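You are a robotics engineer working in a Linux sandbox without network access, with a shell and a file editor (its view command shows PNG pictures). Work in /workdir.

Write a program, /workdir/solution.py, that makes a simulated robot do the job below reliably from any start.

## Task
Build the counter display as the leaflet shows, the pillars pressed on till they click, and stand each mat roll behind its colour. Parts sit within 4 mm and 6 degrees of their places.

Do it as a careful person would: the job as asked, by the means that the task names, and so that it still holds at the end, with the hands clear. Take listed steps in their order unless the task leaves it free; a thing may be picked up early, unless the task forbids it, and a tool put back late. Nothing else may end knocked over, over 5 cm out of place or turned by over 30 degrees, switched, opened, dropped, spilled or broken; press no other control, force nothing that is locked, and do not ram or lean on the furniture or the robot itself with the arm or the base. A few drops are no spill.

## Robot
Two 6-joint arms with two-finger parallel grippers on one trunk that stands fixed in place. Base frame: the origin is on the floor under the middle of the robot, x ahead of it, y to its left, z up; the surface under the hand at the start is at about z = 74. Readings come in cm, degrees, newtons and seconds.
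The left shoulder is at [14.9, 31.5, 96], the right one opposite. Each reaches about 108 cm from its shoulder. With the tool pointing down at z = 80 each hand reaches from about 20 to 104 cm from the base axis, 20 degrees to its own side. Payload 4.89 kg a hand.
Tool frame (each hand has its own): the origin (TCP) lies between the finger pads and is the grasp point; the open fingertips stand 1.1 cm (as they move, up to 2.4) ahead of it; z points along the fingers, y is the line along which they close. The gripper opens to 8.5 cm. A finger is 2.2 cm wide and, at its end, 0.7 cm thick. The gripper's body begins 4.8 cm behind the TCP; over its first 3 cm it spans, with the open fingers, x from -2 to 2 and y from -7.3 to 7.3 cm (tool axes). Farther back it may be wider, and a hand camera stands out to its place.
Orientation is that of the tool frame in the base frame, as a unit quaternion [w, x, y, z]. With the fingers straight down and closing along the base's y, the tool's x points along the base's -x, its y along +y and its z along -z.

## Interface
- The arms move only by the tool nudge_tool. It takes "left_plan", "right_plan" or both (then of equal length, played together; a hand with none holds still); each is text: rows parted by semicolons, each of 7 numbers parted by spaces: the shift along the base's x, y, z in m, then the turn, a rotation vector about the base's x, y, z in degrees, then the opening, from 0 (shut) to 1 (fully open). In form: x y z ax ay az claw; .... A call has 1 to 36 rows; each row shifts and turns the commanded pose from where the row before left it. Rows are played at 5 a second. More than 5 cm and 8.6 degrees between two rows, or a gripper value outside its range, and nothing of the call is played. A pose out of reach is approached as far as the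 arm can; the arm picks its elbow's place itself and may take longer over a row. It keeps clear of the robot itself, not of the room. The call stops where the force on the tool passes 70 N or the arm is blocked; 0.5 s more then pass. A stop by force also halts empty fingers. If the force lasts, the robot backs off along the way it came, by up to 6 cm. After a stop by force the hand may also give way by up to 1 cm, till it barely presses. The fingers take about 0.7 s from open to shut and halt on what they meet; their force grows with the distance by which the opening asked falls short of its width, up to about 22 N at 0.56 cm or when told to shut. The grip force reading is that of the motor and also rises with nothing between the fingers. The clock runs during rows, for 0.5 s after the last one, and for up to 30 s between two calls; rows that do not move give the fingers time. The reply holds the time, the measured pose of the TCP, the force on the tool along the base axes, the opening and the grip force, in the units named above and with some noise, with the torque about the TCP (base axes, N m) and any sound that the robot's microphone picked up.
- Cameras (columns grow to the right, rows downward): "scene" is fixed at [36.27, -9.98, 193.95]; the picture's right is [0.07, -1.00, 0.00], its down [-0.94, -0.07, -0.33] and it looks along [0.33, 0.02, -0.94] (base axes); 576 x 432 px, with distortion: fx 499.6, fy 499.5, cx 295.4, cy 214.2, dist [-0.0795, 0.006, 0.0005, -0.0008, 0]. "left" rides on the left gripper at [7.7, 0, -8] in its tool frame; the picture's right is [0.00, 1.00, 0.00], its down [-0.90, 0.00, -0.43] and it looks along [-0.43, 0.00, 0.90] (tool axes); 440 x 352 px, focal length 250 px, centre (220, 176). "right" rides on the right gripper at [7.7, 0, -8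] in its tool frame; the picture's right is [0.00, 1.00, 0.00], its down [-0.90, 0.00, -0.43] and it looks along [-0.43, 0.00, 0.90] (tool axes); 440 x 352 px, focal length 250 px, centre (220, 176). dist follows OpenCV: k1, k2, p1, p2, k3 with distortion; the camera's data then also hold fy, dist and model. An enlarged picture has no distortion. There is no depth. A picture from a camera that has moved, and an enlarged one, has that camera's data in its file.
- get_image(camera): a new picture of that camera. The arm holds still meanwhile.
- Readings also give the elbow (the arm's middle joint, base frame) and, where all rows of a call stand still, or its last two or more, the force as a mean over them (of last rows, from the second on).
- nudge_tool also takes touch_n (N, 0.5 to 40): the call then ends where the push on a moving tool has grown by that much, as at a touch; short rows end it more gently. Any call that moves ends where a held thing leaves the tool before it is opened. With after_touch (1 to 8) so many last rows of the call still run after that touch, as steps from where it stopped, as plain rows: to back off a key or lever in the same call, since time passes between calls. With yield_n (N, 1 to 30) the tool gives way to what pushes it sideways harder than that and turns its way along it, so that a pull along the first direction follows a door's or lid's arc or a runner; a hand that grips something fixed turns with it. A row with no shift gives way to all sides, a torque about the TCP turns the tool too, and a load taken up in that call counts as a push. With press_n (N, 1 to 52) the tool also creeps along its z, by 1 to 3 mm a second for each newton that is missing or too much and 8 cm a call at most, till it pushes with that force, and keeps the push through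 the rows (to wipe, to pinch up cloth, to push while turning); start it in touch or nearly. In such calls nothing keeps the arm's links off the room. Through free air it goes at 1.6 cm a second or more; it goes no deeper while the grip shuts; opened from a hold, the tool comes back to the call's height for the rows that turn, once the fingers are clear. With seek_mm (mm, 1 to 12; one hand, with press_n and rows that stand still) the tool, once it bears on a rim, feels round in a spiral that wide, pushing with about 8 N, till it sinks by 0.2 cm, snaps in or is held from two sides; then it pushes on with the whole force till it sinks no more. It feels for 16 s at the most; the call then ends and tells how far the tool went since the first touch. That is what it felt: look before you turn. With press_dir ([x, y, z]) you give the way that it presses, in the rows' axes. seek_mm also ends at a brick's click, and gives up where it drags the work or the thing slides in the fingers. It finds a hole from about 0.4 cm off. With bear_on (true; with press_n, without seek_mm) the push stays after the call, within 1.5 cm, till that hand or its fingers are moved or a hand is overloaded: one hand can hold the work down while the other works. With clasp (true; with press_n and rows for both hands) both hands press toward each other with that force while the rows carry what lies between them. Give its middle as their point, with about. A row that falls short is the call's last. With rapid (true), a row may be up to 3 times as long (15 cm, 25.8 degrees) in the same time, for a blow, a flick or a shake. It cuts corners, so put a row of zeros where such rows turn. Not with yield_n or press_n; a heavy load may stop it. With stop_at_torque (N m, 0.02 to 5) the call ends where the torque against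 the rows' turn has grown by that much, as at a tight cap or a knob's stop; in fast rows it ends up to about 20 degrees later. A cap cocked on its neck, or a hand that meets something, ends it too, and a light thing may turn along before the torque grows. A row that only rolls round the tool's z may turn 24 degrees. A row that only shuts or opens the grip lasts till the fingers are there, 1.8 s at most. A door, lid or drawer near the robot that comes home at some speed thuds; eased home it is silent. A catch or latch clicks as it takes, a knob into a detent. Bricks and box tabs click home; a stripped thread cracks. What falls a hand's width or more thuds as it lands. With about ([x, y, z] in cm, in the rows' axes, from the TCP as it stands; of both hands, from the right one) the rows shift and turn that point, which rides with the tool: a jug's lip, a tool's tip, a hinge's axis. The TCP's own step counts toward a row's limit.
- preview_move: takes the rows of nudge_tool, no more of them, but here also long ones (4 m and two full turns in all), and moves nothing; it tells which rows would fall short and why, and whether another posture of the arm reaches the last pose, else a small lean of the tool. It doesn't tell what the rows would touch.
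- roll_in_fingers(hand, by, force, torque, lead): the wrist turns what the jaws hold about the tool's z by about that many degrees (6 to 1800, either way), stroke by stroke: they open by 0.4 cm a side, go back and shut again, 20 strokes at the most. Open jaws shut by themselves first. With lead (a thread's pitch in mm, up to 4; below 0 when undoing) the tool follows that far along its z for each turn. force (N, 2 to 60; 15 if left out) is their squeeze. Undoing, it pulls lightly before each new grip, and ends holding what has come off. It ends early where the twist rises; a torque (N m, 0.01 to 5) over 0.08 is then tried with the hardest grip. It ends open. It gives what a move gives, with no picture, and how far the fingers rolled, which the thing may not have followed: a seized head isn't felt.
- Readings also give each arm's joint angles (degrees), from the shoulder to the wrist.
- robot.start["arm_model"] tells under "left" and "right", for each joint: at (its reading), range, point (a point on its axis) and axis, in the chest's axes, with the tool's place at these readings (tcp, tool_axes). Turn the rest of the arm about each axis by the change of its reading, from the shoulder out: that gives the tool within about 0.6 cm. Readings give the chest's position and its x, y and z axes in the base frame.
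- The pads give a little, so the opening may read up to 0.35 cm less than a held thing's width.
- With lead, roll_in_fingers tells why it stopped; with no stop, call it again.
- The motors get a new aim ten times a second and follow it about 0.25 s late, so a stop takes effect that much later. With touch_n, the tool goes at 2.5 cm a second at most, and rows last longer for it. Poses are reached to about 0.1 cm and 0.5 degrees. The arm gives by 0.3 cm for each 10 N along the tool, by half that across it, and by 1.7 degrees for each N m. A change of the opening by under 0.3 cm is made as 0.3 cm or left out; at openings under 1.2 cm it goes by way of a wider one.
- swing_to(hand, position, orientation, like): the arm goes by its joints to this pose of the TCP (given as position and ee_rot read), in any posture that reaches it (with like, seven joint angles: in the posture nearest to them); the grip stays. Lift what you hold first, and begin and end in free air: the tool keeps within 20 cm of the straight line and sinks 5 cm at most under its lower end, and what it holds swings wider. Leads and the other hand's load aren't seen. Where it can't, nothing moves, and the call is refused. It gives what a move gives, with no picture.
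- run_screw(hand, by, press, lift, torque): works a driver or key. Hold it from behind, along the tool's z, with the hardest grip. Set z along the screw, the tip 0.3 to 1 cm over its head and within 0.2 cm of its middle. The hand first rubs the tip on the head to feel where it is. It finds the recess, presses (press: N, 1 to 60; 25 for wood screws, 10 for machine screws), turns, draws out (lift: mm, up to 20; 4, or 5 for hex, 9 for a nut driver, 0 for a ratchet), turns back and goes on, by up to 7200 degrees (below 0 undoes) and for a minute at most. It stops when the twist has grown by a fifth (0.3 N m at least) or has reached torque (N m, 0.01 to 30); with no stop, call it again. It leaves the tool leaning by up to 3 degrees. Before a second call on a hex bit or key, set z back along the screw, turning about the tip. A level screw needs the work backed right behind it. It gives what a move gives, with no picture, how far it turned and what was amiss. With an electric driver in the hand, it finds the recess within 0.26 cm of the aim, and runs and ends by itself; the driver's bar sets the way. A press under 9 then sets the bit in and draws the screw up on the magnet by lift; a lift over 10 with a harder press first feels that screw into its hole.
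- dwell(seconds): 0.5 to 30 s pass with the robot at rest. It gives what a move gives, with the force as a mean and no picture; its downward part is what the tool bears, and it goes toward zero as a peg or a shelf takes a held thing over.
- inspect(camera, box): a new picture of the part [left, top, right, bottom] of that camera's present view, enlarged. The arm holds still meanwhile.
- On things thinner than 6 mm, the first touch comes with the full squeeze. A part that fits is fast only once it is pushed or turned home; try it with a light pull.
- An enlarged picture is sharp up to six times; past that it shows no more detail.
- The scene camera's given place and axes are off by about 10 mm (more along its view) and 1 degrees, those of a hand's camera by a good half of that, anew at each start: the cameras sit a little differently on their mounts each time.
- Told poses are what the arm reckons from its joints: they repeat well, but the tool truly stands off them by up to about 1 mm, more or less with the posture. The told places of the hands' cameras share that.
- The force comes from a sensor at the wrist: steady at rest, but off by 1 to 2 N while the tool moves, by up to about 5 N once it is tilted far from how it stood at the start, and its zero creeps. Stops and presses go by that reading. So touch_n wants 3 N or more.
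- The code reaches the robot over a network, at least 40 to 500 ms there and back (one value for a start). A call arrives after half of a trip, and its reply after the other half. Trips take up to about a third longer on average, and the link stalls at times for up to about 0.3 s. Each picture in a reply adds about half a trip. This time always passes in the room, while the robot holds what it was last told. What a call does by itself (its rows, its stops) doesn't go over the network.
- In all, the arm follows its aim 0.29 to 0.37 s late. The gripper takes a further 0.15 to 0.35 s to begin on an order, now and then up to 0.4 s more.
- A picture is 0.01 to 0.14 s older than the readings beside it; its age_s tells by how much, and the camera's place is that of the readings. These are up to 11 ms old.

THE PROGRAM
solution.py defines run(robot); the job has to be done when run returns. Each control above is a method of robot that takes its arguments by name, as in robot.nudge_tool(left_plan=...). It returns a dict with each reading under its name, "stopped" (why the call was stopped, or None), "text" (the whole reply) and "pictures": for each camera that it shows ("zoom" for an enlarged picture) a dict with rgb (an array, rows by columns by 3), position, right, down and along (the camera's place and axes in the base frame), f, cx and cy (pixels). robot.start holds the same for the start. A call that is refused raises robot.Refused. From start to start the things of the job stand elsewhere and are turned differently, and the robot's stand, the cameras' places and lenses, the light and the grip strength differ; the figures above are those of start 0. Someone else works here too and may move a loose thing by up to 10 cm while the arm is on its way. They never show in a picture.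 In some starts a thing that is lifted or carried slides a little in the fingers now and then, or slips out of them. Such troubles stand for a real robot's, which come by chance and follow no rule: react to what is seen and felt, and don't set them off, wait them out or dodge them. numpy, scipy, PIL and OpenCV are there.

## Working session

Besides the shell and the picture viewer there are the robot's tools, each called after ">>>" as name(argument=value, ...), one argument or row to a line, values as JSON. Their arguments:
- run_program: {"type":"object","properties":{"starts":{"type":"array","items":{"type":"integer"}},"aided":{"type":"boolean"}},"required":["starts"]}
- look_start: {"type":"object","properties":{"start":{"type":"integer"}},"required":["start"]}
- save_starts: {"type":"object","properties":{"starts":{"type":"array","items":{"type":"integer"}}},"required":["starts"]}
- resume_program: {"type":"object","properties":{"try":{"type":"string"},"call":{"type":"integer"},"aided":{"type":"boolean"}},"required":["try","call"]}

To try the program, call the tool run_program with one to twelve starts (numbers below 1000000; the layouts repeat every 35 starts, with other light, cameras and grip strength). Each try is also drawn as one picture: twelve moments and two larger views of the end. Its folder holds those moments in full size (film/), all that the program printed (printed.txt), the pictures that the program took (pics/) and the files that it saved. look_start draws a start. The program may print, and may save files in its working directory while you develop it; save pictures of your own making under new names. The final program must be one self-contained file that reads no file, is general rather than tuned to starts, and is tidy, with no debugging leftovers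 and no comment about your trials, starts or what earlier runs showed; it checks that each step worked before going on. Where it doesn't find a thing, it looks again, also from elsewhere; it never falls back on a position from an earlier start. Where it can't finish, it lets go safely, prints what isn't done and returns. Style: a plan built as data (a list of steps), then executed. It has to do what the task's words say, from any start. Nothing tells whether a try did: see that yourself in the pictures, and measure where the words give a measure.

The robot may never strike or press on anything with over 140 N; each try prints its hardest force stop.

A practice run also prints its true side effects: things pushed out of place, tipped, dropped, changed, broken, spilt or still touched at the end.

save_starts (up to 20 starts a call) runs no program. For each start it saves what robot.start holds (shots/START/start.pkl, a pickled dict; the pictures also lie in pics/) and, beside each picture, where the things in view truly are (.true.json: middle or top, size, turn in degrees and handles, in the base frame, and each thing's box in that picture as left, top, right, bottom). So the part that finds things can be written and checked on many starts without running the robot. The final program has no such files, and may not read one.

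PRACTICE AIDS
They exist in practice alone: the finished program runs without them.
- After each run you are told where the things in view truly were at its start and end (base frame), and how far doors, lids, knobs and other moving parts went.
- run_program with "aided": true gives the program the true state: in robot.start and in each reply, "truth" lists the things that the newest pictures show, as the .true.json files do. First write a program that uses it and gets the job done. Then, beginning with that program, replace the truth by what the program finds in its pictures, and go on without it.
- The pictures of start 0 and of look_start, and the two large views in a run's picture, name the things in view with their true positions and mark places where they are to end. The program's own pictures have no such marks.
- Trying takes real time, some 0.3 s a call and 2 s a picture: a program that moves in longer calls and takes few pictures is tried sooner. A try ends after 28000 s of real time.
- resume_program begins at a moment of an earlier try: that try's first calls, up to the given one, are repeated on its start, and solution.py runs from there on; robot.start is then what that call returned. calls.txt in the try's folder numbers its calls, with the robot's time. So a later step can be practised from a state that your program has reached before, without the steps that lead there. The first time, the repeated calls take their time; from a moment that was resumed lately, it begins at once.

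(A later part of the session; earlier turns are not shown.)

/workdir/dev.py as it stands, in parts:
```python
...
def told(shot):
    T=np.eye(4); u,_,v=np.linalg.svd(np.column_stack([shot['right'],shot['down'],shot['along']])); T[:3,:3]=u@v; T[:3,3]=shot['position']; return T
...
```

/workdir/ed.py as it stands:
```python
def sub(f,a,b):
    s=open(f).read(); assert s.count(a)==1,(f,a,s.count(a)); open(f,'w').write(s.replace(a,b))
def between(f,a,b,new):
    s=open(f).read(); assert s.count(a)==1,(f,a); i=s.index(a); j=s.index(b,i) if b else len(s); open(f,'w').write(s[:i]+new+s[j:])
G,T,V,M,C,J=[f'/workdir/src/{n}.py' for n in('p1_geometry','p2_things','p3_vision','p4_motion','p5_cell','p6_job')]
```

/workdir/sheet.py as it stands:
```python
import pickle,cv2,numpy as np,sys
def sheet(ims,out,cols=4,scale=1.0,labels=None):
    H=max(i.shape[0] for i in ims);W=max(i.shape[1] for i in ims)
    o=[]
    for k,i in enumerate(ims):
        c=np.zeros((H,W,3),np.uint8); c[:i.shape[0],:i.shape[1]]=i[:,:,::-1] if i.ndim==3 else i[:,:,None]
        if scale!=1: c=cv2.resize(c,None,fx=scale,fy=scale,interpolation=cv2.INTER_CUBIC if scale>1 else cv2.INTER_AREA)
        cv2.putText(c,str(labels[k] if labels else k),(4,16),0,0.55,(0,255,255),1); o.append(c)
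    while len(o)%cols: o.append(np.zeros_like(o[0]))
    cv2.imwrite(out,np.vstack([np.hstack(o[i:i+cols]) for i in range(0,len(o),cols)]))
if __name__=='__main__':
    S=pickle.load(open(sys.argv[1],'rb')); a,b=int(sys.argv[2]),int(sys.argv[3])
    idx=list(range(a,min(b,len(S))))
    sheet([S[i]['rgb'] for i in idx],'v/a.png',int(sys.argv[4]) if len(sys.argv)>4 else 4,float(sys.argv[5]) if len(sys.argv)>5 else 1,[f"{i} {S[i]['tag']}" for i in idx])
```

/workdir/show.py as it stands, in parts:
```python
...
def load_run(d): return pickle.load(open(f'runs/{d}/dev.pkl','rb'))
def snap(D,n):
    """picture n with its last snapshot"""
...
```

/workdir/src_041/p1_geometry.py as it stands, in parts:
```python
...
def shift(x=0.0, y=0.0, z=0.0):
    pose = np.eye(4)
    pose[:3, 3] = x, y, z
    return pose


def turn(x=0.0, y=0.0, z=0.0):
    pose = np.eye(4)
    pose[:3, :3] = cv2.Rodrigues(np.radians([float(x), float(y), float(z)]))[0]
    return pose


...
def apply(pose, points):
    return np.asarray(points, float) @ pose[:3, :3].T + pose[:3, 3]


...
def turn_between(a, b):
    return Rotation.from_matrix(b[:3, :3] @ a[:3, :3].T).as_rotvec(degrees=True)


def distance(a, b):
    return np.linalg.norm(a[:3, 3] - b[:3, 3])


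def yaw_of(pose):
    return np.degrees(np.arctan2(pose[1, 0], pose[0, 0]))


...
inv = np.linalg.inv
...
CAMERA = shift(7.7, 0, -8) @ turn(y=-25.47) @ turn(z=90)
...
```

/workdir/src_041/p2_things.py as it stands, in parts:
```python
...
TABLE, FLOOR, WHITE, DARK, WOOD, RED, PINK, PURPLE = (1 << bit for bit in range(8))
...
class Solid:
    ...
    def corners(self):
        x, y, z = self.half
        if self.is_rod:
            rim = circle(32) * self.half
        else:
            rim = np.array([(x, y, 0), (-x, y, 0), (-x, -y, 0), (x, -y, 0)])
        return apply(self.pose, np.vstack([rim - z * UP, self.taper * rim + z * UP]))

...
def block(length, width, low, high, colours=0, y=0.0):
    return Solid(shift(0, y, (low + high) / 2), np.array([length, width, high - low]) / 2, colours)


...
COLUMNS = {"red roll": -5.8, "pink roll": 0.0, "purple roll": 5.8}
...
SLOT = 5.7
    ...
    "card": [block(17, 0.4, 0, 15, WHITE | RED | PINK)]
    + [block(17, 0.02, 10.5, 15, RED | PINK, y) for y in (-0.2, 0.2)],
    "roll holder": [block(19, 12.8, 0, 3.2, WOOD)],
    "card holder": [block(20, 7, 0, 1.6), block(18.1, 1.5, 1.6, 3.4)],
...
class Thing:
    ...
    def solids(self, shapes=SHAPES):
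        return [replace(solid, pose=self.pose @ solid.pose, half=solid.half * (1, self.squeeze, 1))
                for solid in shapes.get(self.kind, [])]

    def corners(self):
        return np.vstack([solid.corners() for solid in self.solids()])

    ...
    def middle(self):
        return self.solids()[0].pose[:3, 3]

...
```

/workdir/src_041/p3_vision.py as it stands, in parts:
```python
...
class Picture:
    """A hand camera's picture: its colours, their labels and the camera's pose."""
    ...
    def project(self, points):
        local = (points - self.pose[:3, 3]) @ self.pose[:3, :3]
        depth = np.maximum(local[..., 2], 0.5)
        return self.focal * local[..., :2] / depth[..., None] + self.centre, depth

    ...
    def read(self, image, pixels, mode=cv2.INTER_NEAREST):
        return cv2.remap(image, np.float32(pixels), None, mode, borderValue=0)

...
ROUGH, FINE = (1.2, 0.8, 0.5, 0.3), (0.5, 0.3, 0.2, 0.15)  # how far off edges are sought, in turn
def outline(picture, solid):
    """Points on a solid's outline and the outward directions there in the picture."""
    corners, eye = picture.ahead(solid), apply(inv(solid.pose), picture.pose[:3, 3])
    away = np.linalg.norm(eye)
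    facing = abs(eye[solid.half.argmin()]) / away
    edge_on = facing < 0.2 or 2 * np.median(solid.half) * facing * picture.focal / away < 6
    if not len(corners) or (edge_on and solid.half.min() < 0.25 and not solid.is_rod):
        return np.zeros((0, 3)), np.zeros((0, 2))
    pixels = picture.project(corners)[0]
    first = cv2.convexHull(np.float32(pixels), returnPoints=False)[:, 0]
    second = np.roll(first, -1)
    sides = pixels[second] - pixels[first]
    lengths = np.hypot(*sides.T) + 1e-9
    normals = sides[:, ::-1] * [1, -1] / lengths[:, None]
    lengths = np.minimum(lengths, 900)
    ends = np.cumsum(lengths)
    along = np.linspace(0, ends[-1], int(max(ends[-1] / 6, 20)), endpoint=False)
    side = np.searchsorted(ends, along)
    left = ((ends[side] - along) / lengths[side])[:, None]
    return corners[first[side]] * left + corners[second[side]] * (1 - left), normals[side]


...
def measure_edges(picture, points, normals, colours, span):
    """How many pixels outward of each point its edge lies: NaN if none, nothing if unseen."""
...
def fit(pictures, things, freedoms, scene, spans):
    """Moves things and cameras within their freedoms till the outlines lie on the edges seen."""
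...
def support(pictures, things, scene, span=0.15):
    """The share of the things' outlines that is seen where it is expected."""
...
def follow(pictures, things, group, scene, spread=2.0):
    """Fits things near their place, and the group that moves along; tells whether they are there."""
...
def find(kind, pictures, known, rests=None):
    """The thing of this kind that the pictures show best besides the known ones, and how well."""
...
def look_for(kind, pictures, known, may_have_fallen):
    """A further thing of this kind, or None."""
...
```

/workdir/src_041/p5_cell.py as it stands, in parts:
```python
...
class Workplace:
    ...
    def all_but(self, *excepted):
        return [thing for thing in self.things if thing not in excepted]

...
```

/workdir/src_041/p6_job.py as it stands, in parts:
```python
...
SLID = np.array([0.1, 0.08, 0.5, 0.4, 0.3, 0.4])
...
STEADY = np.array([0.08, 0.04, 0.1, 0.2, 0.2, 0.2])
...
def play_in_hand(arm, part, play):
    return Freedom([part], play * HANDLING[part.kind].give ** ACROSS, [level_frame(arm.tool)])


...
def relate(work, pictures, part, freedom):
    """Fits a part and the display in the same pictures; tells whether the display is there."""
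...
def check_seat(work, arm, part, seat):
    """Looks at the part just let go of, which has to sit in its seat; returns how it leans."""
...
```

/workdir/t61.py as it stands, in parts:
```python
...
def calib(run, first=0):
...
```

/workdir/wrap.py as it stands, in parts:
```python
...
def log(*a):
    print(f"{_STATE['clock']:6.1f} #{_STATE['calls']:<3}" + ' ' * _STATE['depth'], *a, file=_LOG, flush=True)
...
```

```bash
cd /workdir && grep -n "STEP the header" runs/041_start94/log.txt && sed -n '/STEP the header/,$p' runs/041_start94/log.txt | cut -c1-260
```

```text
94: 498.8 #224 STEP the header card in its slot
 498.8 #224 STEP the header card in its slot
 504.4 #225   PICK card left grip 19 tilt -55 at [96.34 26.91 75.60] cost 2.8
 510.4 #227    settle card True pic 58 moved [.15 .35 0] sup 0.80 err [.09 .16 0] yaw 0.4 tilt 0.0/0
 514.7 #229    . l 5 None   p [96.3, 26.61, 89.45] F [-0.6, -0.8, -0.7] gap 6.0
 543.6 #238   sight True pic 59 inhand [-.27 0 -.35] [0 -.11 .01] sup 0.75 carrier [-.03 .10] 0.10 sup 0.94 err [.10 .12 .02] yaw 0.3 tilt 0.1/0 | err [.01 -.04 0] yaw 0.3
 548.2 #241   sight True pic 61 inhand [-.02 0 0] [0 -.29 .01] sup 0.78 carrier [-.03 .02] -0.07 sup 0.94 err [.09 .16 -.04] yaw 0.2 tilt 0.6/0 | err [-.01 -.02 0] yaw 0.2
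 553.9 #243   . l 6    p [85.7, -0.97, 98.27] F [0.4, 0.6, 0.7] gap 0.4
 555.2 #246   sight True pic 63 inhand [-.04 0 .02] [.03 .58 -.01] sup 0.68 carrier [-.03 .02] -0.07 sup 0.94 err [.10 .21 -.04] yaw 0.3 tilt 0.7/1 | err [-.04 0 0] yaw 0.1
 559.5 #249   sight True pic 65 inhand [.03 0 -.02] [.01 .32 0] sup 0.65 carrier [.02 -.01] -0.02 sup 0.95 err [.05 .19 -.02] yaw 0.2 tilt 0.5/1 | err [-.02 -.01 0] yaw 0.1
 565.4 #251   . l 6    p [85.68, -0.88, 98.16] F [0.9, 1.6, 0.9] gap 0.4
 566.7 #254   sight True pic 67 inhand [-.03 0 0] [-.02 -.08 0] sup 0.66 carrier [.03 -.02] 0.10 sup 0.95 err [.13 .21 -.03] yaw 0.2 tilt 0.2/0 | err [.01 -.03 0] yaw 0.2
 574.0 #257   . l 6    p [85.51, -0.81, 98.35] F [-0.3, 0.8, 1.1] gap 0.4
 575.3 #260   sight True pic 69 inhand [.06 0 -.02] [-.03 -.44 0] sup 0.62 carrier [-.02 -.01] 0.02 sup 0.95 err [.01 .13 -.02] yaw 0.2 tilt 0.6/0 | err [-.02 -.04 0] yaw 0.2
 579.8 #263   sight True pic 71 inhand [.01 0 -.01] [0 -.31 -.02] sup 0.75 carrier [.12 -.02] -0.05 sup 0.94 err [.12 .18 -.04] yaw -0.3 tilt 0.5/0 | err [.10 -.06 0] yaw 0.2
 582.1 #266   sight True pic 73 inhand [-.02 0 -.01] [.04 .22 .02] sup 0.65 carrier [-.10 .03] -0.03 sup 0.95 err [.15 .14 -.08] yaw 0.1 tilt 0.5/1 | err [0 -.03 0] yaw 0.1
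 586.7 #269   sight True pic 75 inhand [0 0 .03] [-.04 -.28 0] sup 0.73 carrier [.02 0] 0.04 sup 0.94 err [.05 .13 -.01] yaw 0.1 tilt 0.6/0 | err [.02 -.03 0] yaw 0.2
 593.7 #272   . l 6    p [85.98, -1.22, 98.32] F [-0.4, 0.8, 2.1] gap 0.4
 595.0 #275   sight True pic 77 inhand [.03 0 -.01] [.02 -.19 .01] sup 0.75 carrier [-.02 0] -0.03 sup 0.96 err [.12 .13 -.05] yaw 0.4 tilt 0.2/0 | err [0 -.03 0] yaw 0.2
 597.4 #278   sight True pic 79 inhand [.01 0 0] [0 -.19 0] sup 0.65 carrier [0 .01] -0.02 sup 0.95 err [.13 .19 -.09] yaw -0.1 tilt 0.4/0 | err [0 -.01 0] yaw 0.1
 604.4 #281   . l 6    p [85.4, -1.09, 98.31] F [-0.3, 0.3, 2.1] gap 0.4
 605.7 #284   sight True pic 81 inhand [.06 0 -.05] [-.04 -.44 -.04] sup 0.74 carrier [.10 -.03] 0.06 sup 0.94 err [.04 .09 .02] yaw 0.4 tilt 0.5/0 | err [.10 -.04 0] yaw 0.2
 608.1 #287   sight True pic 83 inhand [-.05 0 .04] [.03 -.25 .03] sup 0.70 carrier [-.06 .02] -0.01 sup 0.95 err [.08 .13 -.05] yaw -0.0 tilt 0.5/0 | err [.04 -.02 0] yaw 0.2
 615.4 #290   . l 6    p [86.0, -1.01, 98.3] F [0.1, 1.2, 1.7] gap 0.4
 616.7 #293   sight True pic 85 inhand [.03 0 -.03] [.01 -.11 .01] sup 0.73 carrier [-.03 0] 0.01 sup 0.95 err [.08 .18 -.05] yaw 0.3 tilt 0.3/0 | err [.01 -.03 0] yaw 0.2
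 619.1 #296   sight True pic 87 inhand [.01 0 .01] [-.03 -.36 -.02] sup 0.74 carrier [.08 -.01] -0.01 sup 0.94 err [.08 .13 -.01] yaw 0.3 tilt 0.6/0 | err [.09 -.04 0] yaw 0.2
 627.1 #299   . l 6    p [85.84, -0.73, 96.26] F [0.2, 1.0, 2.4] gap 0.4
 627.1 #301   sight True pic 89 inhand [.01 0 0] [.01 -.32 .01] sup 0.69 carrier [-.05 .04] 0.04 sup 0.94 err [.09 .13 -.04] yaw 0.3 tilt 0.2/0 | err [.04 0 0] yaw 0.2
 635.3 #306   CHECK pic 91 lean [-2.13 .43] sup 0.61 carrier 0.90 err [-.23 -.04 0] yaw 0.2 tilt 0.0/0
 644.5 #313    CHECK pic 93 lean [-1.84 .31] sup 0.55 carrier 0.92 err [-.27 -.03 0] yaw 0.2 tilt 0.0/0
 654.2 #320    CHECK pic 95 lean [.22 -.16] sup 0.61 carrier 0.92 err [-.44 .06 0] yaw 0.2 tilt 0.0/2
 654.2 #320  set_upright -> 
 700.1 #335  LOCATE True base* 0.49 pill* 0.61 pill* 0.48 pill* 0.42 pill* 0.60 deck* 0.92 purp* 0.58 pink* 0.78 red * 0.68 purp* 0.59 pink* 0.66 red * 0.75 card* 0.37 leaf 0.68 roll 0.97
 700.1 #335 free_hands -> 
 707.3 #336 FINAL card 0.30/2 deck 0.10/0 pill 0.06/0 pill 0.06/0 pill 0.06/0 pill 0.10/0 roll 0.04/0 roll 0.05/0 roll 0.09/0 roll 0.10/0 roll 0.14/0 roll 0.15/0
 707.3 #336 END real 694s cpu 131s pics 103
```

```bash
cd /workdir && cat show.py; python3 show.py 041_start94 61 91 95
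```

```text
from dev import *
import sys
def load_run(d): return pickle.load(open(f'runs/{d}/dev.pkl','rb'))
def snap(D,n):
    """picture n with its last snapshot"""
    shots,snaps=D; sh=shots[n]; pic=Picture(sh,sh['pose'],sh['gains']); pic.rgb=sh['rgb']
    for tag,pics,idx,scene in reversed(snaps):
        for k,pose,mask in pics:
            if k==n:
                pic.pose=pose; pic.labels[mask]=0; S=[Thing(*t) for t in scene]
                return pic,[S[i] for i in idx if i is not None],S
    return pic,[],[]
if __name__=='__main__':
    ims=[];lab=[]
    for a in sys.argv[1:]:
        if '_' in a: D=load_run(a); continue
        pic,T,S=snap(D,int(a)); im=overlay(pic,T,S); m=pic.labels==0; im[m]=im[m]*.6+np.array([40,0,40]); ims.append(im); lab.append(a)
    sheet(ims,'v/a.png',3 if len(ims)!=4 else 2,1 if len(ims)>4 else 1.3,lab)
```

View /workdir/v/a.png

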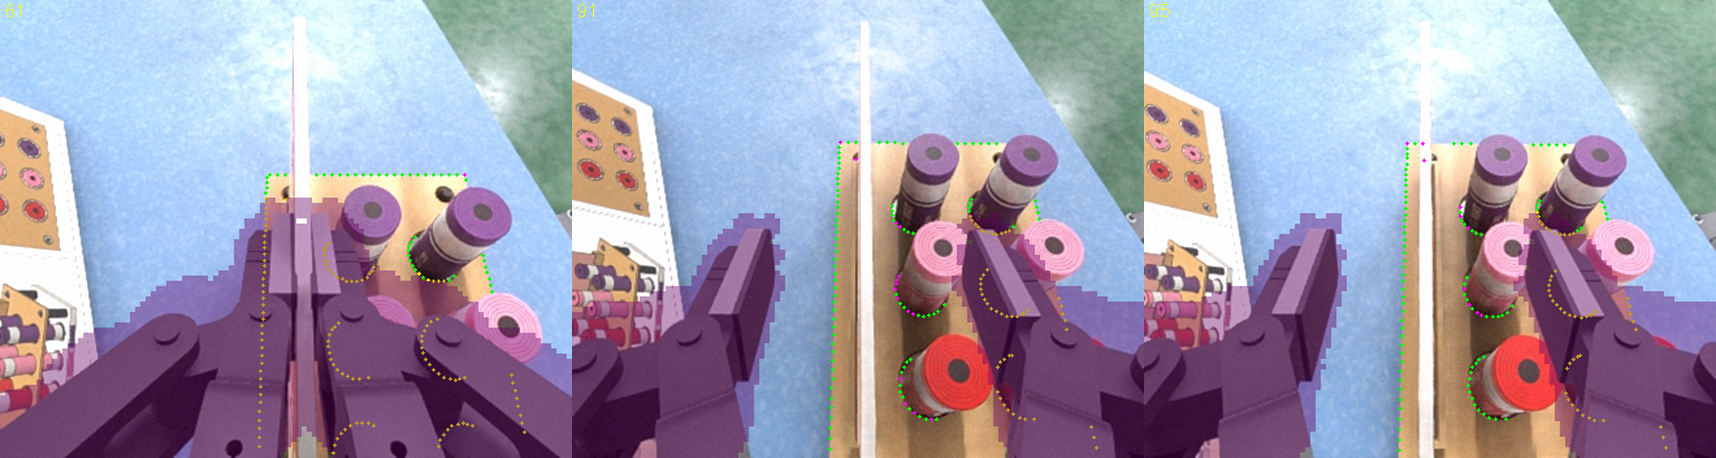

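```bash
cd /workdir && python3 show.py 041_start94 62 92 96
```

```text
(no output)
```

View /workdir/v/a.png

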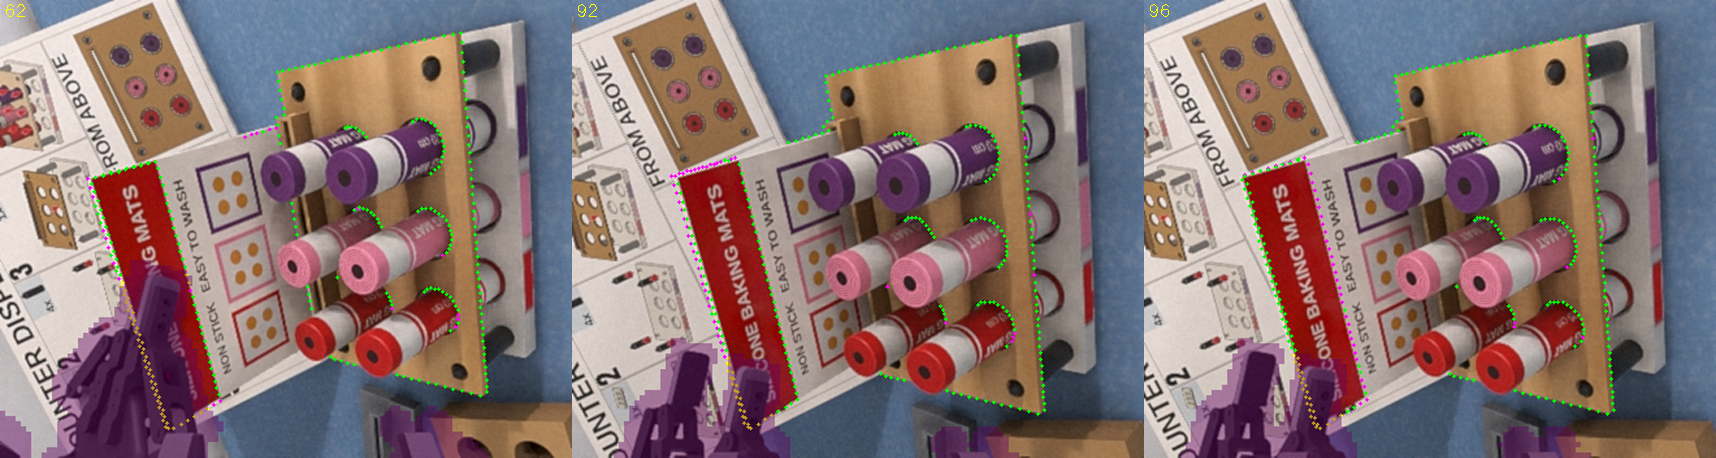

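```bash
cd /workdir && cat dev.py | head -60; cat > t77.py <<'E'
from show import *
D=load_run(sys.argv[1]); ims=[]
for n in map(int,sys.argv[2:]):
    pic,T,S=snap(D,n); card=[t for t in T if t.kind=='card'][0]
    tr=[x for x in D[0][n]['truth'] if x['name']=='header card'][0]
    print(n,'model',card.pose[:3,3],turn_between(np.eye(4),card.pose),'truth',tr['centre'],tr['yaw'],tr['tilt'], 'mid',apply(card.pose,[0,0,7.5]))
    k=4; im=cv2.resize(pic.rgb,None,fx=k,fy=k,interpolation=cv2.INTER_CUBIC)
    for s,c in zip(card.solids(),[(0,0,255),(0,255,0),(255,255,0)]):
        P=(pic.project(s.corners())[0]+.5)*k
        for a,b in [(0,1),(1,2),(2,3),(3,0),(4,5),(5,6),(6,7),(7,4),(0,4),(1,5),(2,6),(3,7)]:
            cv2.line(im,tuple(np.int32(P[a])),tuple(np.int32(P[b])),c,1,cv2.LINE_AA)
    P=pic.project(card.corners())[0]*k; lo=np.int32(P.min(0)-30).clip(0); 
    ims.append(im[lo[1]:lo[1]+950,lo[0]:lo[0]+800])
h=min(i.shape[0] for i in ims)
cv2.imwrite('v/a.png',np.hstack([i[:h] for i in ims])[...,::-1])
E
python3 t77.py 041_start94 92 96
```

```text
import glob,pickle,time,numpy as np,cv2
from sheet import sheet
np.set_printoptions(precision=2,suppress=True,linewidth=170)
exec(''.join(open(f).read() for f in sorted(glob.glob('/workdir/src/p*.py'))))
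STARTS=(1,2,3,5,6,9,10,11,14,17,18,22)
def told(shot):
    T=np.eye(4); u,_,v=np.linalg.svd(np.column_stack([shot['right'],shot['down'],shot['along']])); T[:3,:3]=u@v; T[:3,3]=shot['position']; return T
def dataset(s):
    S=pickle.load(open(f'/workdir/runs/008_start{s}/shots.pkl','rb')); P=[]
    for side in('right','left'):
        q=[p for p in S if p['side']==side]
        off=np.mean([(told(p)@inv(CAMERA))[:3,3]-p['p'] for p in q],0)
        for p in q:
            cam=shift(*-off)@told(p); pic=Picture(p,cam,np.ones(3,np.float32)); pic.side=side; pic.tag=p['tag']; pic.rgb=p['rgb']; pic.told=cam.copy()
            b=hand_balls(p['gap']); b[:,:3]=apply(cam@inv(CAMERA),b[:,:3]); pic.blot(b,0.5); P.append(pic)
    T={(t['name'],tuple(t['centre'])):t for p in S for t in p['truth']}
    return P,list(T.values())
PAL=np.zeros((256,3),np.uint8)
for k,c in zip((TABLE,FLOOR,WHITE,DARK,WOOD,RED,PINK,PURPLE),((90,130,220),(0,120,0),(255,255,255),(60,60,60),(220,160,60),(255,0,0),(255,150,200),(130,0,200))): PAL[k]=c
def overlay(pic,things,scene,span=.15,scale=1):
    im=cv2.resize(pic.rgb,None,fx=scale,fy=scale,interpolation=cv2.INTER_CUBIC)
    for t in things:
        if t.kind=='card holder': continue
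        P,N,C=expected_edges(pic,t,scene)
        if not len(P): continue
        o,seen=measure_edges(pic,P,N,C,span)
        for u,a,b in zip(pic.project(P)[0],o,seen):
            cv2.circle(im,tuple(np.int32((u+.5)*scale).tolist()),1,(0,255,0) if np.isfinite(a) else (255,0,255) if b else (255,255,0),-1)
    return im
92 model [85.47 -1.24 82.6 ] [-0.    0.   75.23] truth [85.7, -1.2, 90.1] 75.0 0 mid [85.47 -1.24 90.1 ]
96 model [85.46 -1.24 82.6 ] [-0.    0.   75.19] truth [85.9, -1.3, 90.1] 75.0 2 mid [85.46 -1.24 90.1 ]
```

View /workdir/v/a.png

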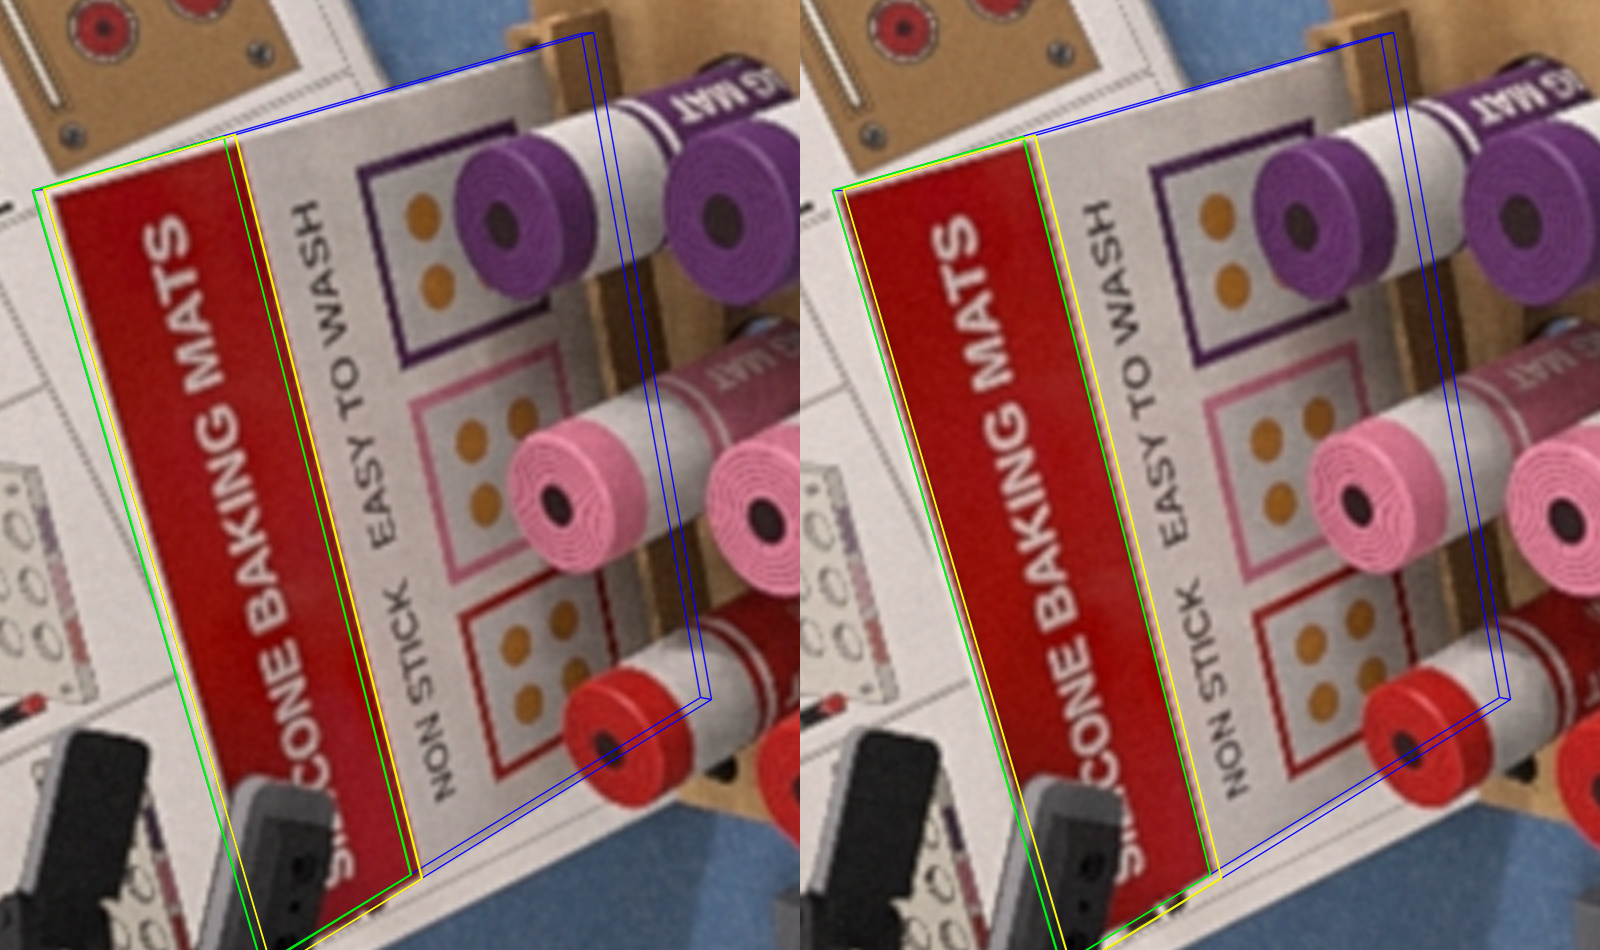

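```bash
cd /workdir && cat > t78.py <<'E'
from show import *
from multiprocessing import Pool
def one(d):
    try: D=load_run(d)
    except Exception: return None
    shots,snaps=D; out=[]
    for tag,pics,idx,scene in snaps:
        if tag!='check' or idx[0] is None or scene[idx[0]][0]!='card' or len(pics)<2: continue
        n=pics[1][0]; pic,T,S=snap(D,n); card=T[0]
        tr=[x for x in shots[n]['truth'] if x['name']=='header card']
        if not tr or tr[0]['tilt']>0: continue
        eye=apply(inv(card.pose),pic.pose[:3,3]); y=.2*np.sign(eye[1]); t=np.linspace(.1,.9,40)
        E={'top':([(8.5*(2*k-1),y,15) for k in t],(0,0,1)),'bot':([(8.5*(2*k-1),y,10.5) for k in t],(0,0,-1)),
           'l':([(-8.5,y,10.5+4.5*k) for k in t],(-1,0,0)),'r':([(8.5,y,10.5+4.5*k) for k in t],(1,0,0))}
        r=[]
        for name,(P,nrm) in E.items():
            P=apply(card.pose,P); u=pic.project(P)[0]; v=pic.project(P+.1*card.pose[:3,:3]@nrm)[0]-u
            tg=u[-1]-u[0]; tg/=np.linalg.norm(tg); N=np.array([-tg[1],tg[0]]); N*=np.sign(v.mean(0)@N); sc=(v@N)/.1
            o,seen=measure_edges(pic,P,np.tile(N,(40,1)),np.full(40,RED|PINK,np.uint8),.5)
            ok=np.isfinite(o)&seen
            r.append(np.median(o[ok]/sc[ok]) if ok.sum()>10 else np.nan)
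        out.append((d,r,np.degrees(np.arctan2(eye[2]-13,abs(eye[1])))))
        break
    return out
ds=[d[5:] for r in sys.argv[1].split(',') for d in sorted(glob.glob(f'runs/{r}_*'))]
R=[x for r in Pool(2).map(one,ds) if r for x in r]
for d,r,e in R: print(d,np.array(r),round(e))
A=np.array([r for _,r,_ in R]); print('median top bot l r',np.nanmedian(A,0),'height',np.nanmedian(A[:,0]+A[:,1]),np.nanstd(A[:,0]+A[:,1]),'width',np.nanmedian(A[:,2]+A[:,3]),np.nanstd(A[:,2]+A[:,3]))
E
python3 t78.py 038,039,040,041
```

```text
038_start54 [-0.04  0.   -0.02 -0.12] 22
038_start70 [-0.05 -0.02  0.02 -0.17] 19
038_start71 [-0.09  0.01 -0.19  0.03] 31
038_start72 [-0.05  0.   -0.15  0.03] 20
038_start73 [  nan  0.04  0.02 -0.11] 26
038_start74 [-0.05  0.02 -0.13  0.01] 20
038_start75 [-0.07 -0.01 -0.02 -0.14] 23
038_start76 [-0.05  0.02 -0.09 -0.  ] 25
038_start77 [-0.12  0.02 -0.09 -0.06] 31
038_start79 [-0.06  0.03 -0.06 -0.08] 29
039_start78 [-0.07  0.04 -0.05 -0.06] 30
039_start81 [-0.1   0.03 -0.13 -0.03] 31
039_start82 [-0.08  0.04 -0.09 -0.04] 31
039_start85 [-0.06  0.01 -0.09 -0.08] 33
039_start87 [-0.09  0.01 -0.13 -0.03] 30
039_start88 [-0.06  0.02 -0.1  -0.01] 20
039_start89 [-0.09  0.04 -0.06 -0.03] 22
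039_start90 [-0.14  0.05 -0.09 -0.05] 22
039_start91 [-0.06  0.02 -0.13  0.03] 25
040_start105 [-0.07  0.02 -0.06 -0.05] 19
040_start106 [-0.07  0.02 -0.15  0.02] 36
040_start107 [-0.07  0.   -0.02 -0.11] 19
040_start108 [-0.15  0.03 -0.04 -0.09] 24
040_start109 [-0.06  0.03 -0.06 -0.04] 19
040_start110 [-0.07 -0.04 -0.11 -0.11] 24
040_start111 [-0.07  0.   -0.06 -0.07] 26
040_start81 [-0.11  0.02  0.03 -0.15] 26
040_start86 [-0.09  0.01 -0.02 -0.13] 31
040_start92 [-0.08 -0.01 -0.13 -0.  ] 30
040_start93 [-0.05 -0.   -0.11 -0.05] 34
040_start94 [-0.06 -0.04 -0.2  -0.01] 33
041_start108 [-0.16  0.05 -0.03 -0.08] 24
041_start112 [-0.06  0.02 -0.09 -0.02] 30
041_start113 [-0.08 -0.01 -0.1  -0.07] 31
041_start114 [-0.08  0.04 -0.12  0.03] 28
041_start115 [-0.05  0.03 -0.11  0.  ] 31
041_start116 [-0.12 -0.01 -0.04 -0.07] 26
041_start117 [-0.1  -0.   -0.06 -0.15] 30
041_start118 [-0.07  0.04 -0.08 -0.02] 20
041_start119 [-0.1   0.05 -0.08 -0.05] 31
041_start120 [-0.1   0.01 -0.01 -0.1 ] 32
041_start121 [-0.08  0.04 -0.06 -0.07] 33
041_start94 [-0.14  0.02 -0.17 -0.04] 32
median top bot l r [-0.07  0.02 -0.09 -0.05] height -0.06163220952031489 0.02937914498321844 width -0.1322113271202989 0.03307886772708073
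```

```bash
cd /workdir && for d in runs/03[5-9]_* runs/04*_*; do [ -f $d/log.txt ] || continue; n=$(sed -n '/STEP the header/,$p' $d/log.txt | grep -c '\. [lr] 6 '); c=$(sed -n '/STEP the header/,$p' $d/log.txt | grep CHECK | sed -E 's/.*lean (\[[^]]*\]).*tilt [0-9.]+\/([0-9]+).*/\1t\2/' | cut -c1-40 | tr '\n' ' '); f=$(grep FINAL $d/log.txt | sed -E 's/.*card ([0-9./]+).*/\1/' | cut -c1-10); echo "${d#runs/} n=$n $c => $f"; done | awk '{print}' | grep -v "n=1 \[-\?\.[0-9]* -\?\.[0-9]*\]t0  => 0\.[01]" 
```

```text
035_start43 n=0  => 33.41/0
035_start44 n=0  => 21.28/3
035_start45 n=0  => 35.02/0
035_start47 n=0  => 22.05/0
035_start48 n=0  => 25.20/0
035_start49 n=0  => 19.66/0
035_start51 n=0  => 31.73/0
035_start52 n=0  => 22.96/0
036_start43 n=0  => 33.50/0
036_start48 n=1 [0 .83]t0  => 0.12/0
036_start49 n=0  => 19.69/0
036_start51 n=0  => 31.68/0
036_start52 n=0  => 34.34/0
037_start43 n=0  => 33.41/0
037_start49 n=0  => 12.54/57
037_start53 n=0  => 96.72/90
037_start54 n=0  => 26.09/0
037_start56 n=2 [-.07 .94]t0  => 0.09/0
037_start57 n=2 [.44 -.02]t0  => 0.14/0
038_start70 n=1 [.62 .79]t0  => 0.22/0
038_start71 n=1 [.06 -.07]t0  => 0.20/0
038_start73 n=1 [-2.19 2.57]t3 [-.07 .08]t0  => 0.04/0
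038_start74 n=1 [.08 .46]t0  => 0.20/0
038_start78 n=0  => 33.41/0
038_start80 n=1 [-.26 3.77]t3 [-.26 3.80]t3 [.14 -1.47]t2  => 0.29/2
039_start78 n=1 [0 .57]t0  => 0.14/0
039_start83 n=1 [.11 -.74]t2  => 0.21/2
039_start84 n=1 [-.22 -1.16]t2  => 0.23/2
039_start86 n=0  => 31.54/0
039_start90 n=1 [1.28 -.43]t0  => 0.06/0
040_start111 n=2 [-.18 .40]t0  => 0.03/0
040_start92 n=1 [.65 -.05]t0  => 0.22/0
040_start94 n=1 [-1.42 .20]t0  => 0.08/0
041_start115 n=1 [.11 .51]t0  => 0.20/0
041_start117 n=1 [.15 1.28]t0  => 0.04/0
041_start94 n=7 [-2.13 .43]t0 [-1.84 .31]t0 [.22 -.16]t2  => 0.30/2
```

```bash
cd /workdir && cat > t79.py <<'E'
import sys,re
from show import *
import dev
from multiprocessing import Pool
from types import SimpleNamespace as NS
def mounts(shots):
    out={}
    for side,S in (('right',shots[-6:-3]),('left',shots[-3:])):
        T=[told(s) for s in S]; A=np.vstack([np.hstack([np.eye(3),t[:3,:3]]) for t in T]); b=np.concatenate([s['pose'][:3,3]-t[:3,3] for s,t in zip(S,T)])
        x=np.linalg.lstsq(A,b,rcond=1e-3)[0]; M=shift(*x[3:]); M[:3,:3]=T[0][:3,:3].T@S[0]['pose'][:3,:3]; out[side]=(shift(*x[:3]),M)
    return out
def cases(d,tags=('check',)):
    D=load_run(d); shots,snaps=D; L=open(f'runs/{d}/log.txt').read()
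    m=re.findall(r'PICK card (\w+)',L)
    if not m or 'DROP' in L: return
    side=m[-1]; M=mounts(shots)
    for tag,pics,idx,scene in snaps:
        if tag not in tags or idx[0] is None or scene[idx[0]][0]!='card' or len(pics)!=2: continue
        P=[]
        for (n,pose,mask),s in zip(pics,(side,'left' if side=='right' else 'right')):
            p=Picture(shots[n],M[s][0]@told(shots[n])@M[s][1],shots[n]['gains']); p.labels[mask]=0; p.rgb=shots[n]['rgb']; p.n=n; P.append(p)
        if max(distance(p.pose,q[1]) for p,q in zip(P,pics))>1: continue
        S=[Thing(*t) for t in scene]
        yield P,S[idx[0]],S[idx[1]],S,{x['name']:x for p in P for x in shots[p.n]['truth']}
def check(P,card,deck,S):
    display=[t for t in S if np.linalg.norm((t.pose-deck.pose)[:2,3])<13 and t.kind not in('unseen',)]
    display=[t for t in display if t is not card]
    w=NS(marks=lambda:[deck],display=display,things=S,carrier=lambda:deck,all_but=lambda *e:[t for t in S if t not in e])
    seat=inv(deck.pose)@card.pose; dev.pictures_of=lambda *a,**k:P
    globals()['pictures_of']=dev.pictures_of
    return dev.check_seat(w,None,card,seat)
def one(d):
    out=[]
    try:
        for P,card,deck,S,tr in cases(d):
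            try: lean=check(P,card,deck,S)
            except dev.Trouble as e: out.append((d,P[0].n,np.nan,0,0,str(e))); continue
            k,c=tr['hole deck'],tr['header card']; B=inv(shift(*k['centre'])@turn(z=k['yaw']))
            y=apply(B,c['centre'])[1]-SLOT
            out.append((d,P[0].n,np.degrees(lean@deck.pose[:3,1]),c['tilt']*np.sign(y),y,''))
    except FileNotFoundError: pass
    return out
if __name__=='__main__':
    ds=[d[5:] for r in sys.argv[1].split(',') for d in sorted(glob.glob(f'runs/{r}_*'))]
    R=[x for r in Pool(2).map(one,ds) for x in r]
    for d,n,e,t,y,m in R:
        if not abs(e-t)<.7 or t: print(d,n,f'est {e:.2f} truth {t:.0f} y {y:.2f}',m)
    E=np.array([e-t for _,_,e,t,_,_ in R]); print(len(E),'rms',np.sqrt(np.nanmean(E**2)).round(2),'max',np.nanmax(abs(E)).round(2))
E
time python3 t79.py 038,039,040,041
```

```text
038_start54 65 est -0.73 truth 0 y 0.00 
038_start70 59 est -0.86 truth -0 y -0.06 
038_start72 57 est -0.80 truth 0 y 0.00 
038_start73 56 est 3.31 truth 3 y 0.31 
038_start75 57 est -1.07 truth -0 y -0.04 
038_start80 74 est 3.59 truth 3 y 0.42 
038_start80 76 est 3.69 truth 3 y 0.42 
038_start80 78 est -1.16 truth -2 y -0.19 
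039_start83 63 est 0.78 truth 2 y 0.21 
039_start84 67 est -1.24 truth -2 y -0.29 
039_start88 54 est -0.80 truth 0 y 0.03 
040_start107 62 est -0.81 truth -0 y -0.09 
040_start110 69 est -1.27 truth -0 y -0.04 
040_start81 77 est 0.88 truth 0 y 0.00 
040_start94 137 est -1.37 truth -0 y -0.05 
041_start113 59 est 0.70 truth 0 y 0.01 
041_start117 64 est 1.13 truth -0 y -0.06 
041_start94 91 est -1.77 truth 0 y 0.07 
041_start94 93 est -1.90 truth 0 y 0.07 
041_start94 95 est 0.13 truth 2 y 0.19 
51 rms 0.77 max 1.9
real	0m13.444s
user	0m23.951s
sys	0m1.064s
```

```bash
cd /workdir && python3 - <<'E'
from ed import *
sub(T,"[block(17, 0.02, 10.5, 15, RED | PINK, y) for y in (-0.2, 0.2)]","[block(16.87, 0.02, 10.48, 14.93, RED | PINK, y) for y in (-0.2, 0.2)]")
E
echo margin; python3 t79.py 038,039,040,041
python3 - <<'E'
from ed import *
sub(V,"(edge_on and solid.half.min() < 0.25 and not solid.is_rod)","(edge_on and solid.half.min() < 0.18 and not solid.is_rod)")
E
echo edge; python3 t79.py 038,039,040,041
```

```text
margin
038_start73 56 est 3.42 truth 3 y 0.31 
038_start80 74 est 3.18 truth 3 y 0.42 
038_start80 76 est 3.19 truth 3 y 0.42 
038_start80 78 est -1.44 truth -2 y -0.19 
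039_start83 63 est 1.30 truth 2 y 0.21 
039_start84 67 est -2.01 truth -2 y -0.29 
041_start94 91 est -1.33 truth 0 y 0.07 
041_start94 93 est -1.16 truth 0 y 0.07 
041_start94 95 est 0.44 truth 2 y 0.19 
51 rms 0.42 max 1.56
edge
038_start73 56 est 3.22 truth 3 y 0.31 
038_start80 74 est 2.98 truth 3 y 0.42 
038_start80 76 est 3.05 truth 3 y 0.42 
038_start80 78 est -1.73 truth -2 y -0.19 
039_start83 63 est 1.54 truth 2 y 0.21 
039_start84 67 est -2.15 truth -2 y -0.29 
041_start94 95 est 1.94 truth 2 y 0.19 
51 rms 0.18 max 0.55
```

```bash
cd /workdir && cat > t80.py <<'E'
from t79 import *
def one(d):
    out=[]
    try: D=load_run(d)
    except FileNotFoundError: return out
    shots,snaps=D
    for tag,pics,idx,scene in snaps:
        if tag!='locate': continue
        S=[Thing(*t) for t in scene]; cards=[t for t in S if t.kind=='card']
        if not cards: continue
        P=[]
        for n,pose,mask in pics:
            p=Picture(shots[n],pose,shots[n]['gains']); p.labels[mask]=0; P.append(p)
        c=cards[0]; tr=[x for n,_,_ in pics for x in shots[n]['truth'] if x['name']=='header card']
        if not tr: continue
        if abs(c.pose[2,3]-82.6)<.2: out.append((d,'end',support(P,[c],S,.8),0,0))
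        elif abs(c.pose[2,3]-75.6)<.1:
            known=[t for t in S if t.kind not in('card','card holder','roll holder',*COLUMNS,'pillar')]
            sc,f=find('card',P,known); ok=follow(P,[f],[f],S[:S.index(c)]+S[S.index(c)+1:]+[f])
            out.append((d,'start',sc,np.linalg.norm(f.middle()-tr[-1]['centre']),abs((yaw_of(f.pose)-tr[-1]['yaw']+90)%180-90)))
    return out
if __name__=='__main__':
    ds=[d[5:] for r in sys.argv[1].split(',') for d in sorted(glob.glob(f'runs/{r}_*'))]
    R=[x for r in Pool(2).map(one,ds) for x in r]
    for k in('start','end'):
        A=np.array([r[2:] for r in R if r[1]==k]); print(k,len(A),'score min/5%/med',np.percentile(A[:,0],[0,5,50]),'d med/max',np.percentile(A[:,1],[50,95,100]),'yaw',np.percentile(A[:,2],[50,95,100]))
E
cat > t81.py <<'E'
from t79 import *
def one(d):
    out=[]
    try:
        for P,card,deck,S,tr in cases(d,('sight',)):
            tool=P[0].pose@inv(CAMERA); display=[t for t in S if t is not card and t.kind!='unseen' and np.linalg.norm((t.pose-deck.pose)[:2,3])<13]
            w=NS(marks=lambda:[deck],display=display,things=S,carrier=lambda:deck,all_but=lambda *e:[t for t in S if t not in e])
            arm=NS(tool=tool)
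            fit(P,[card],[play_in_hand(arm,card,SLID)],w.all_but(card),ROUGH+FINE)
            s=[support([p],[card],S,.12) for p in P]
            ok=relate(w,P,card,play_in_hand(arm,card,STEADY))
            k,c=tr['hole deck'],tr['header card']; B=inv(shift(*k['centre'])@turn(z=k['yaw']))
            e=apply(inv(deck.pose@shift(z=1.3)),card.middle())-apply(B,c['centre'])
            out.append((d,P[0].n,*e,*s,ok))
    except FileNotFoundError: pass
    return out
if __name__=='__main__':
    ds=[d[5:] for r in sys.argv[1].split(',') for d in sorted(glob.glob(f'runs/{r}_*'))]
    R=[x for r in Pool(2).map(one,ds) for x in r]; A=np.array([r[2:] for r in R],float)
    print(len(A),'rms',np.sqrt((A[:,:3]**2).mean(0)).round(3),'max',abs(A[:,:3]).max(0),'own',np.percentile(A[:,3],[0,5,50]),'watch',np.percentile(A[:,4],[0,5,50]),'ok',A[:,5].mean())
    print([ (r[0],r[1],np.round(r[2:5],2)) for r in R if max(map(abs,r[2:5]))>.22])
E
echo new; python3 t80.py 039,040,041; python3 t81.py 038,039,040,041; cp -r src src_new; cp src_041/p2_things.py src_041/p3_vision.py src/; echo old; python3 t80.py 039,040,041; python3 t81.py 038,039,040,041; cp src_new/*.py src/; rm -r src_new
```

```text
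new
start 52 score min/5%/med [0.07 0.11 0.31] d med/max [ 0.16 23.74 28.33] yaw [ 0.44 42.69 61.59]
end 35 score min/5%/med [0.81 0.83 0.93] d med/max [0. 0. 0.] yaw [0. 0. 0.]
137 rms [0.06 0.06 0.05] max [0.16 0.27 0.19] own [0.   0.28 0.76] watch [0.61 0.69 0.82] ok 1.0
[('038_start72', 53, array([-0.16, -0.27, -0.19]))]
old
137 rms [0.09 0.09 0.07] max [0.25 0.23 0.17] own [0. 0. 0.] watch [0.58 0.67 0.81] ok 1.0
[('040_start86', 62, array([ 0.13,  0.23, -0.13])), ('041_start94', 63, array([-0.23,  0.1 , -0.04])), ('041_start94', 67, array([-0.25,  0.06, -0.03])), ('041_start94', 71, array([-0.22, -0.06, -0.03]))]multiprocessing.pool.RemoteTraceback: 
"""
Traceback (most recent call last):
  File "/workdir/t80.py", line 19, in one
    sc,f=find('card',P,known); ok=follow(P,[f],[f],S[:S.index(c)]+S[S.index(c)+1:]+[f])
                                  ~~~~~~^^^^^^^^^^^^^^^^^^^^^^^^^^^^^^^^^^^^^^^^^^^^^^^
  File "<string>", line 634, in follow
AttributeError: 'NoneType' object has no attribute 'pose'
"""

The above exception was the direct cause of the following exception:

Traceback (most recent call last):
  File "/workdir/t80.py", line 24, in <module>
    R=[x for r in Pool(2).map(one,ds) for x in r]
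                  ~~~~~~~~~~~^^^^^^^^
AttributeError: 'NoneType' object has no attribute 'pose'
```

```bash
cd /workdir && cat > t80.py <<'E'
from t61 import *
from multiprocessing import Pool
def one(d):
    G,marks,score=calib(d); every=G['right']+G['left']; known=list(marks)
    l=look_for('leaflet',every,known,False); known+=[l] if l else []
    tr=[x for p in every for x in p.truth if x['name']=='header card'][-1]; out=[]
    for P in (every,G['right'][:3]+G['left'][:3]):
        sc,f=find('card',P,known)
        if f is None: out+=[0,99,99,0]; continue
        out+=[sc,np.linalg.norm(f.middle()-tr['centre']),abs((yaw_of(f.pose)-tr['yaw']+90)%180-90),support(P,[f],known)]
    return out
ds=[d[5:] for r in sys.argv[1].split(',') for d in sorted(glob.glob(f'runs/{r}_*'))]
A=np.array(Pool(2).map(one,ds)); print(np.percentile(A,[0,5,50,95,100],axis=0))
E
echo new; python3 t80.py 039,040,041; cp -r src src_new; cp src_041/p2_things.py src_041/p3_vision.py src/; echo old; python3 t80.py 039,040,041; cp src_new/*.py src/; rm -r src_new; diff -r src src_041
```

```text
new
[[0.33 0.02 0.07 0.59 0.37 0.03 0.03 0.62]
 [0.39 0.03 0.09 0.6  0.41 0.04 0.09 0.63]
 [0.48 0.09 0.36 0.65 0.48 0.1  0.33 0.68]
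 [0.52 0.25 0.8  0.72 0.53 0.22 0.63 0.72]
 [0.56 0.3  1.02 0.75 0.57 0.32 0.8  0.76]]
old
[[0.28 0.02 0.05 0.5  0.36 0.02 0.02 0.57]
 [0.37 0.04 0.09 0.59 0.38 0.05 0.05 0.6 ]
 [0.47 0.1  0.33 0.64 0.47 0.12 0.35 0.67]
 [0.52 0.28 0.76 0.7  0.52 0.25 0.68 0.73]
 [0.55 0.32 0.81 0.75 0.58 0.35 0.92 0.77]]
diff -r src/p2_things.py src_041/p2_things.py
96c96
<     + [block(16.87, 0.02, 10.48, 14.93, RED | PINK, y) for y in (-0.2, 0.2)],
---
>     + [block(17, 0.02, 10.5, 15, RED | PINK, y) for y in (-0.2, 0.2)],
diff -r src/p3_vision.py src_041/p3_vision.py
157c157
<     if not len(corners) or (edge_on and solid.half.min() < 0.18 and not solid.is_rod):
---
>     if not len(corners) or (edge_on and solid.half.min() < 0.25 and not solid.is_rod):
```

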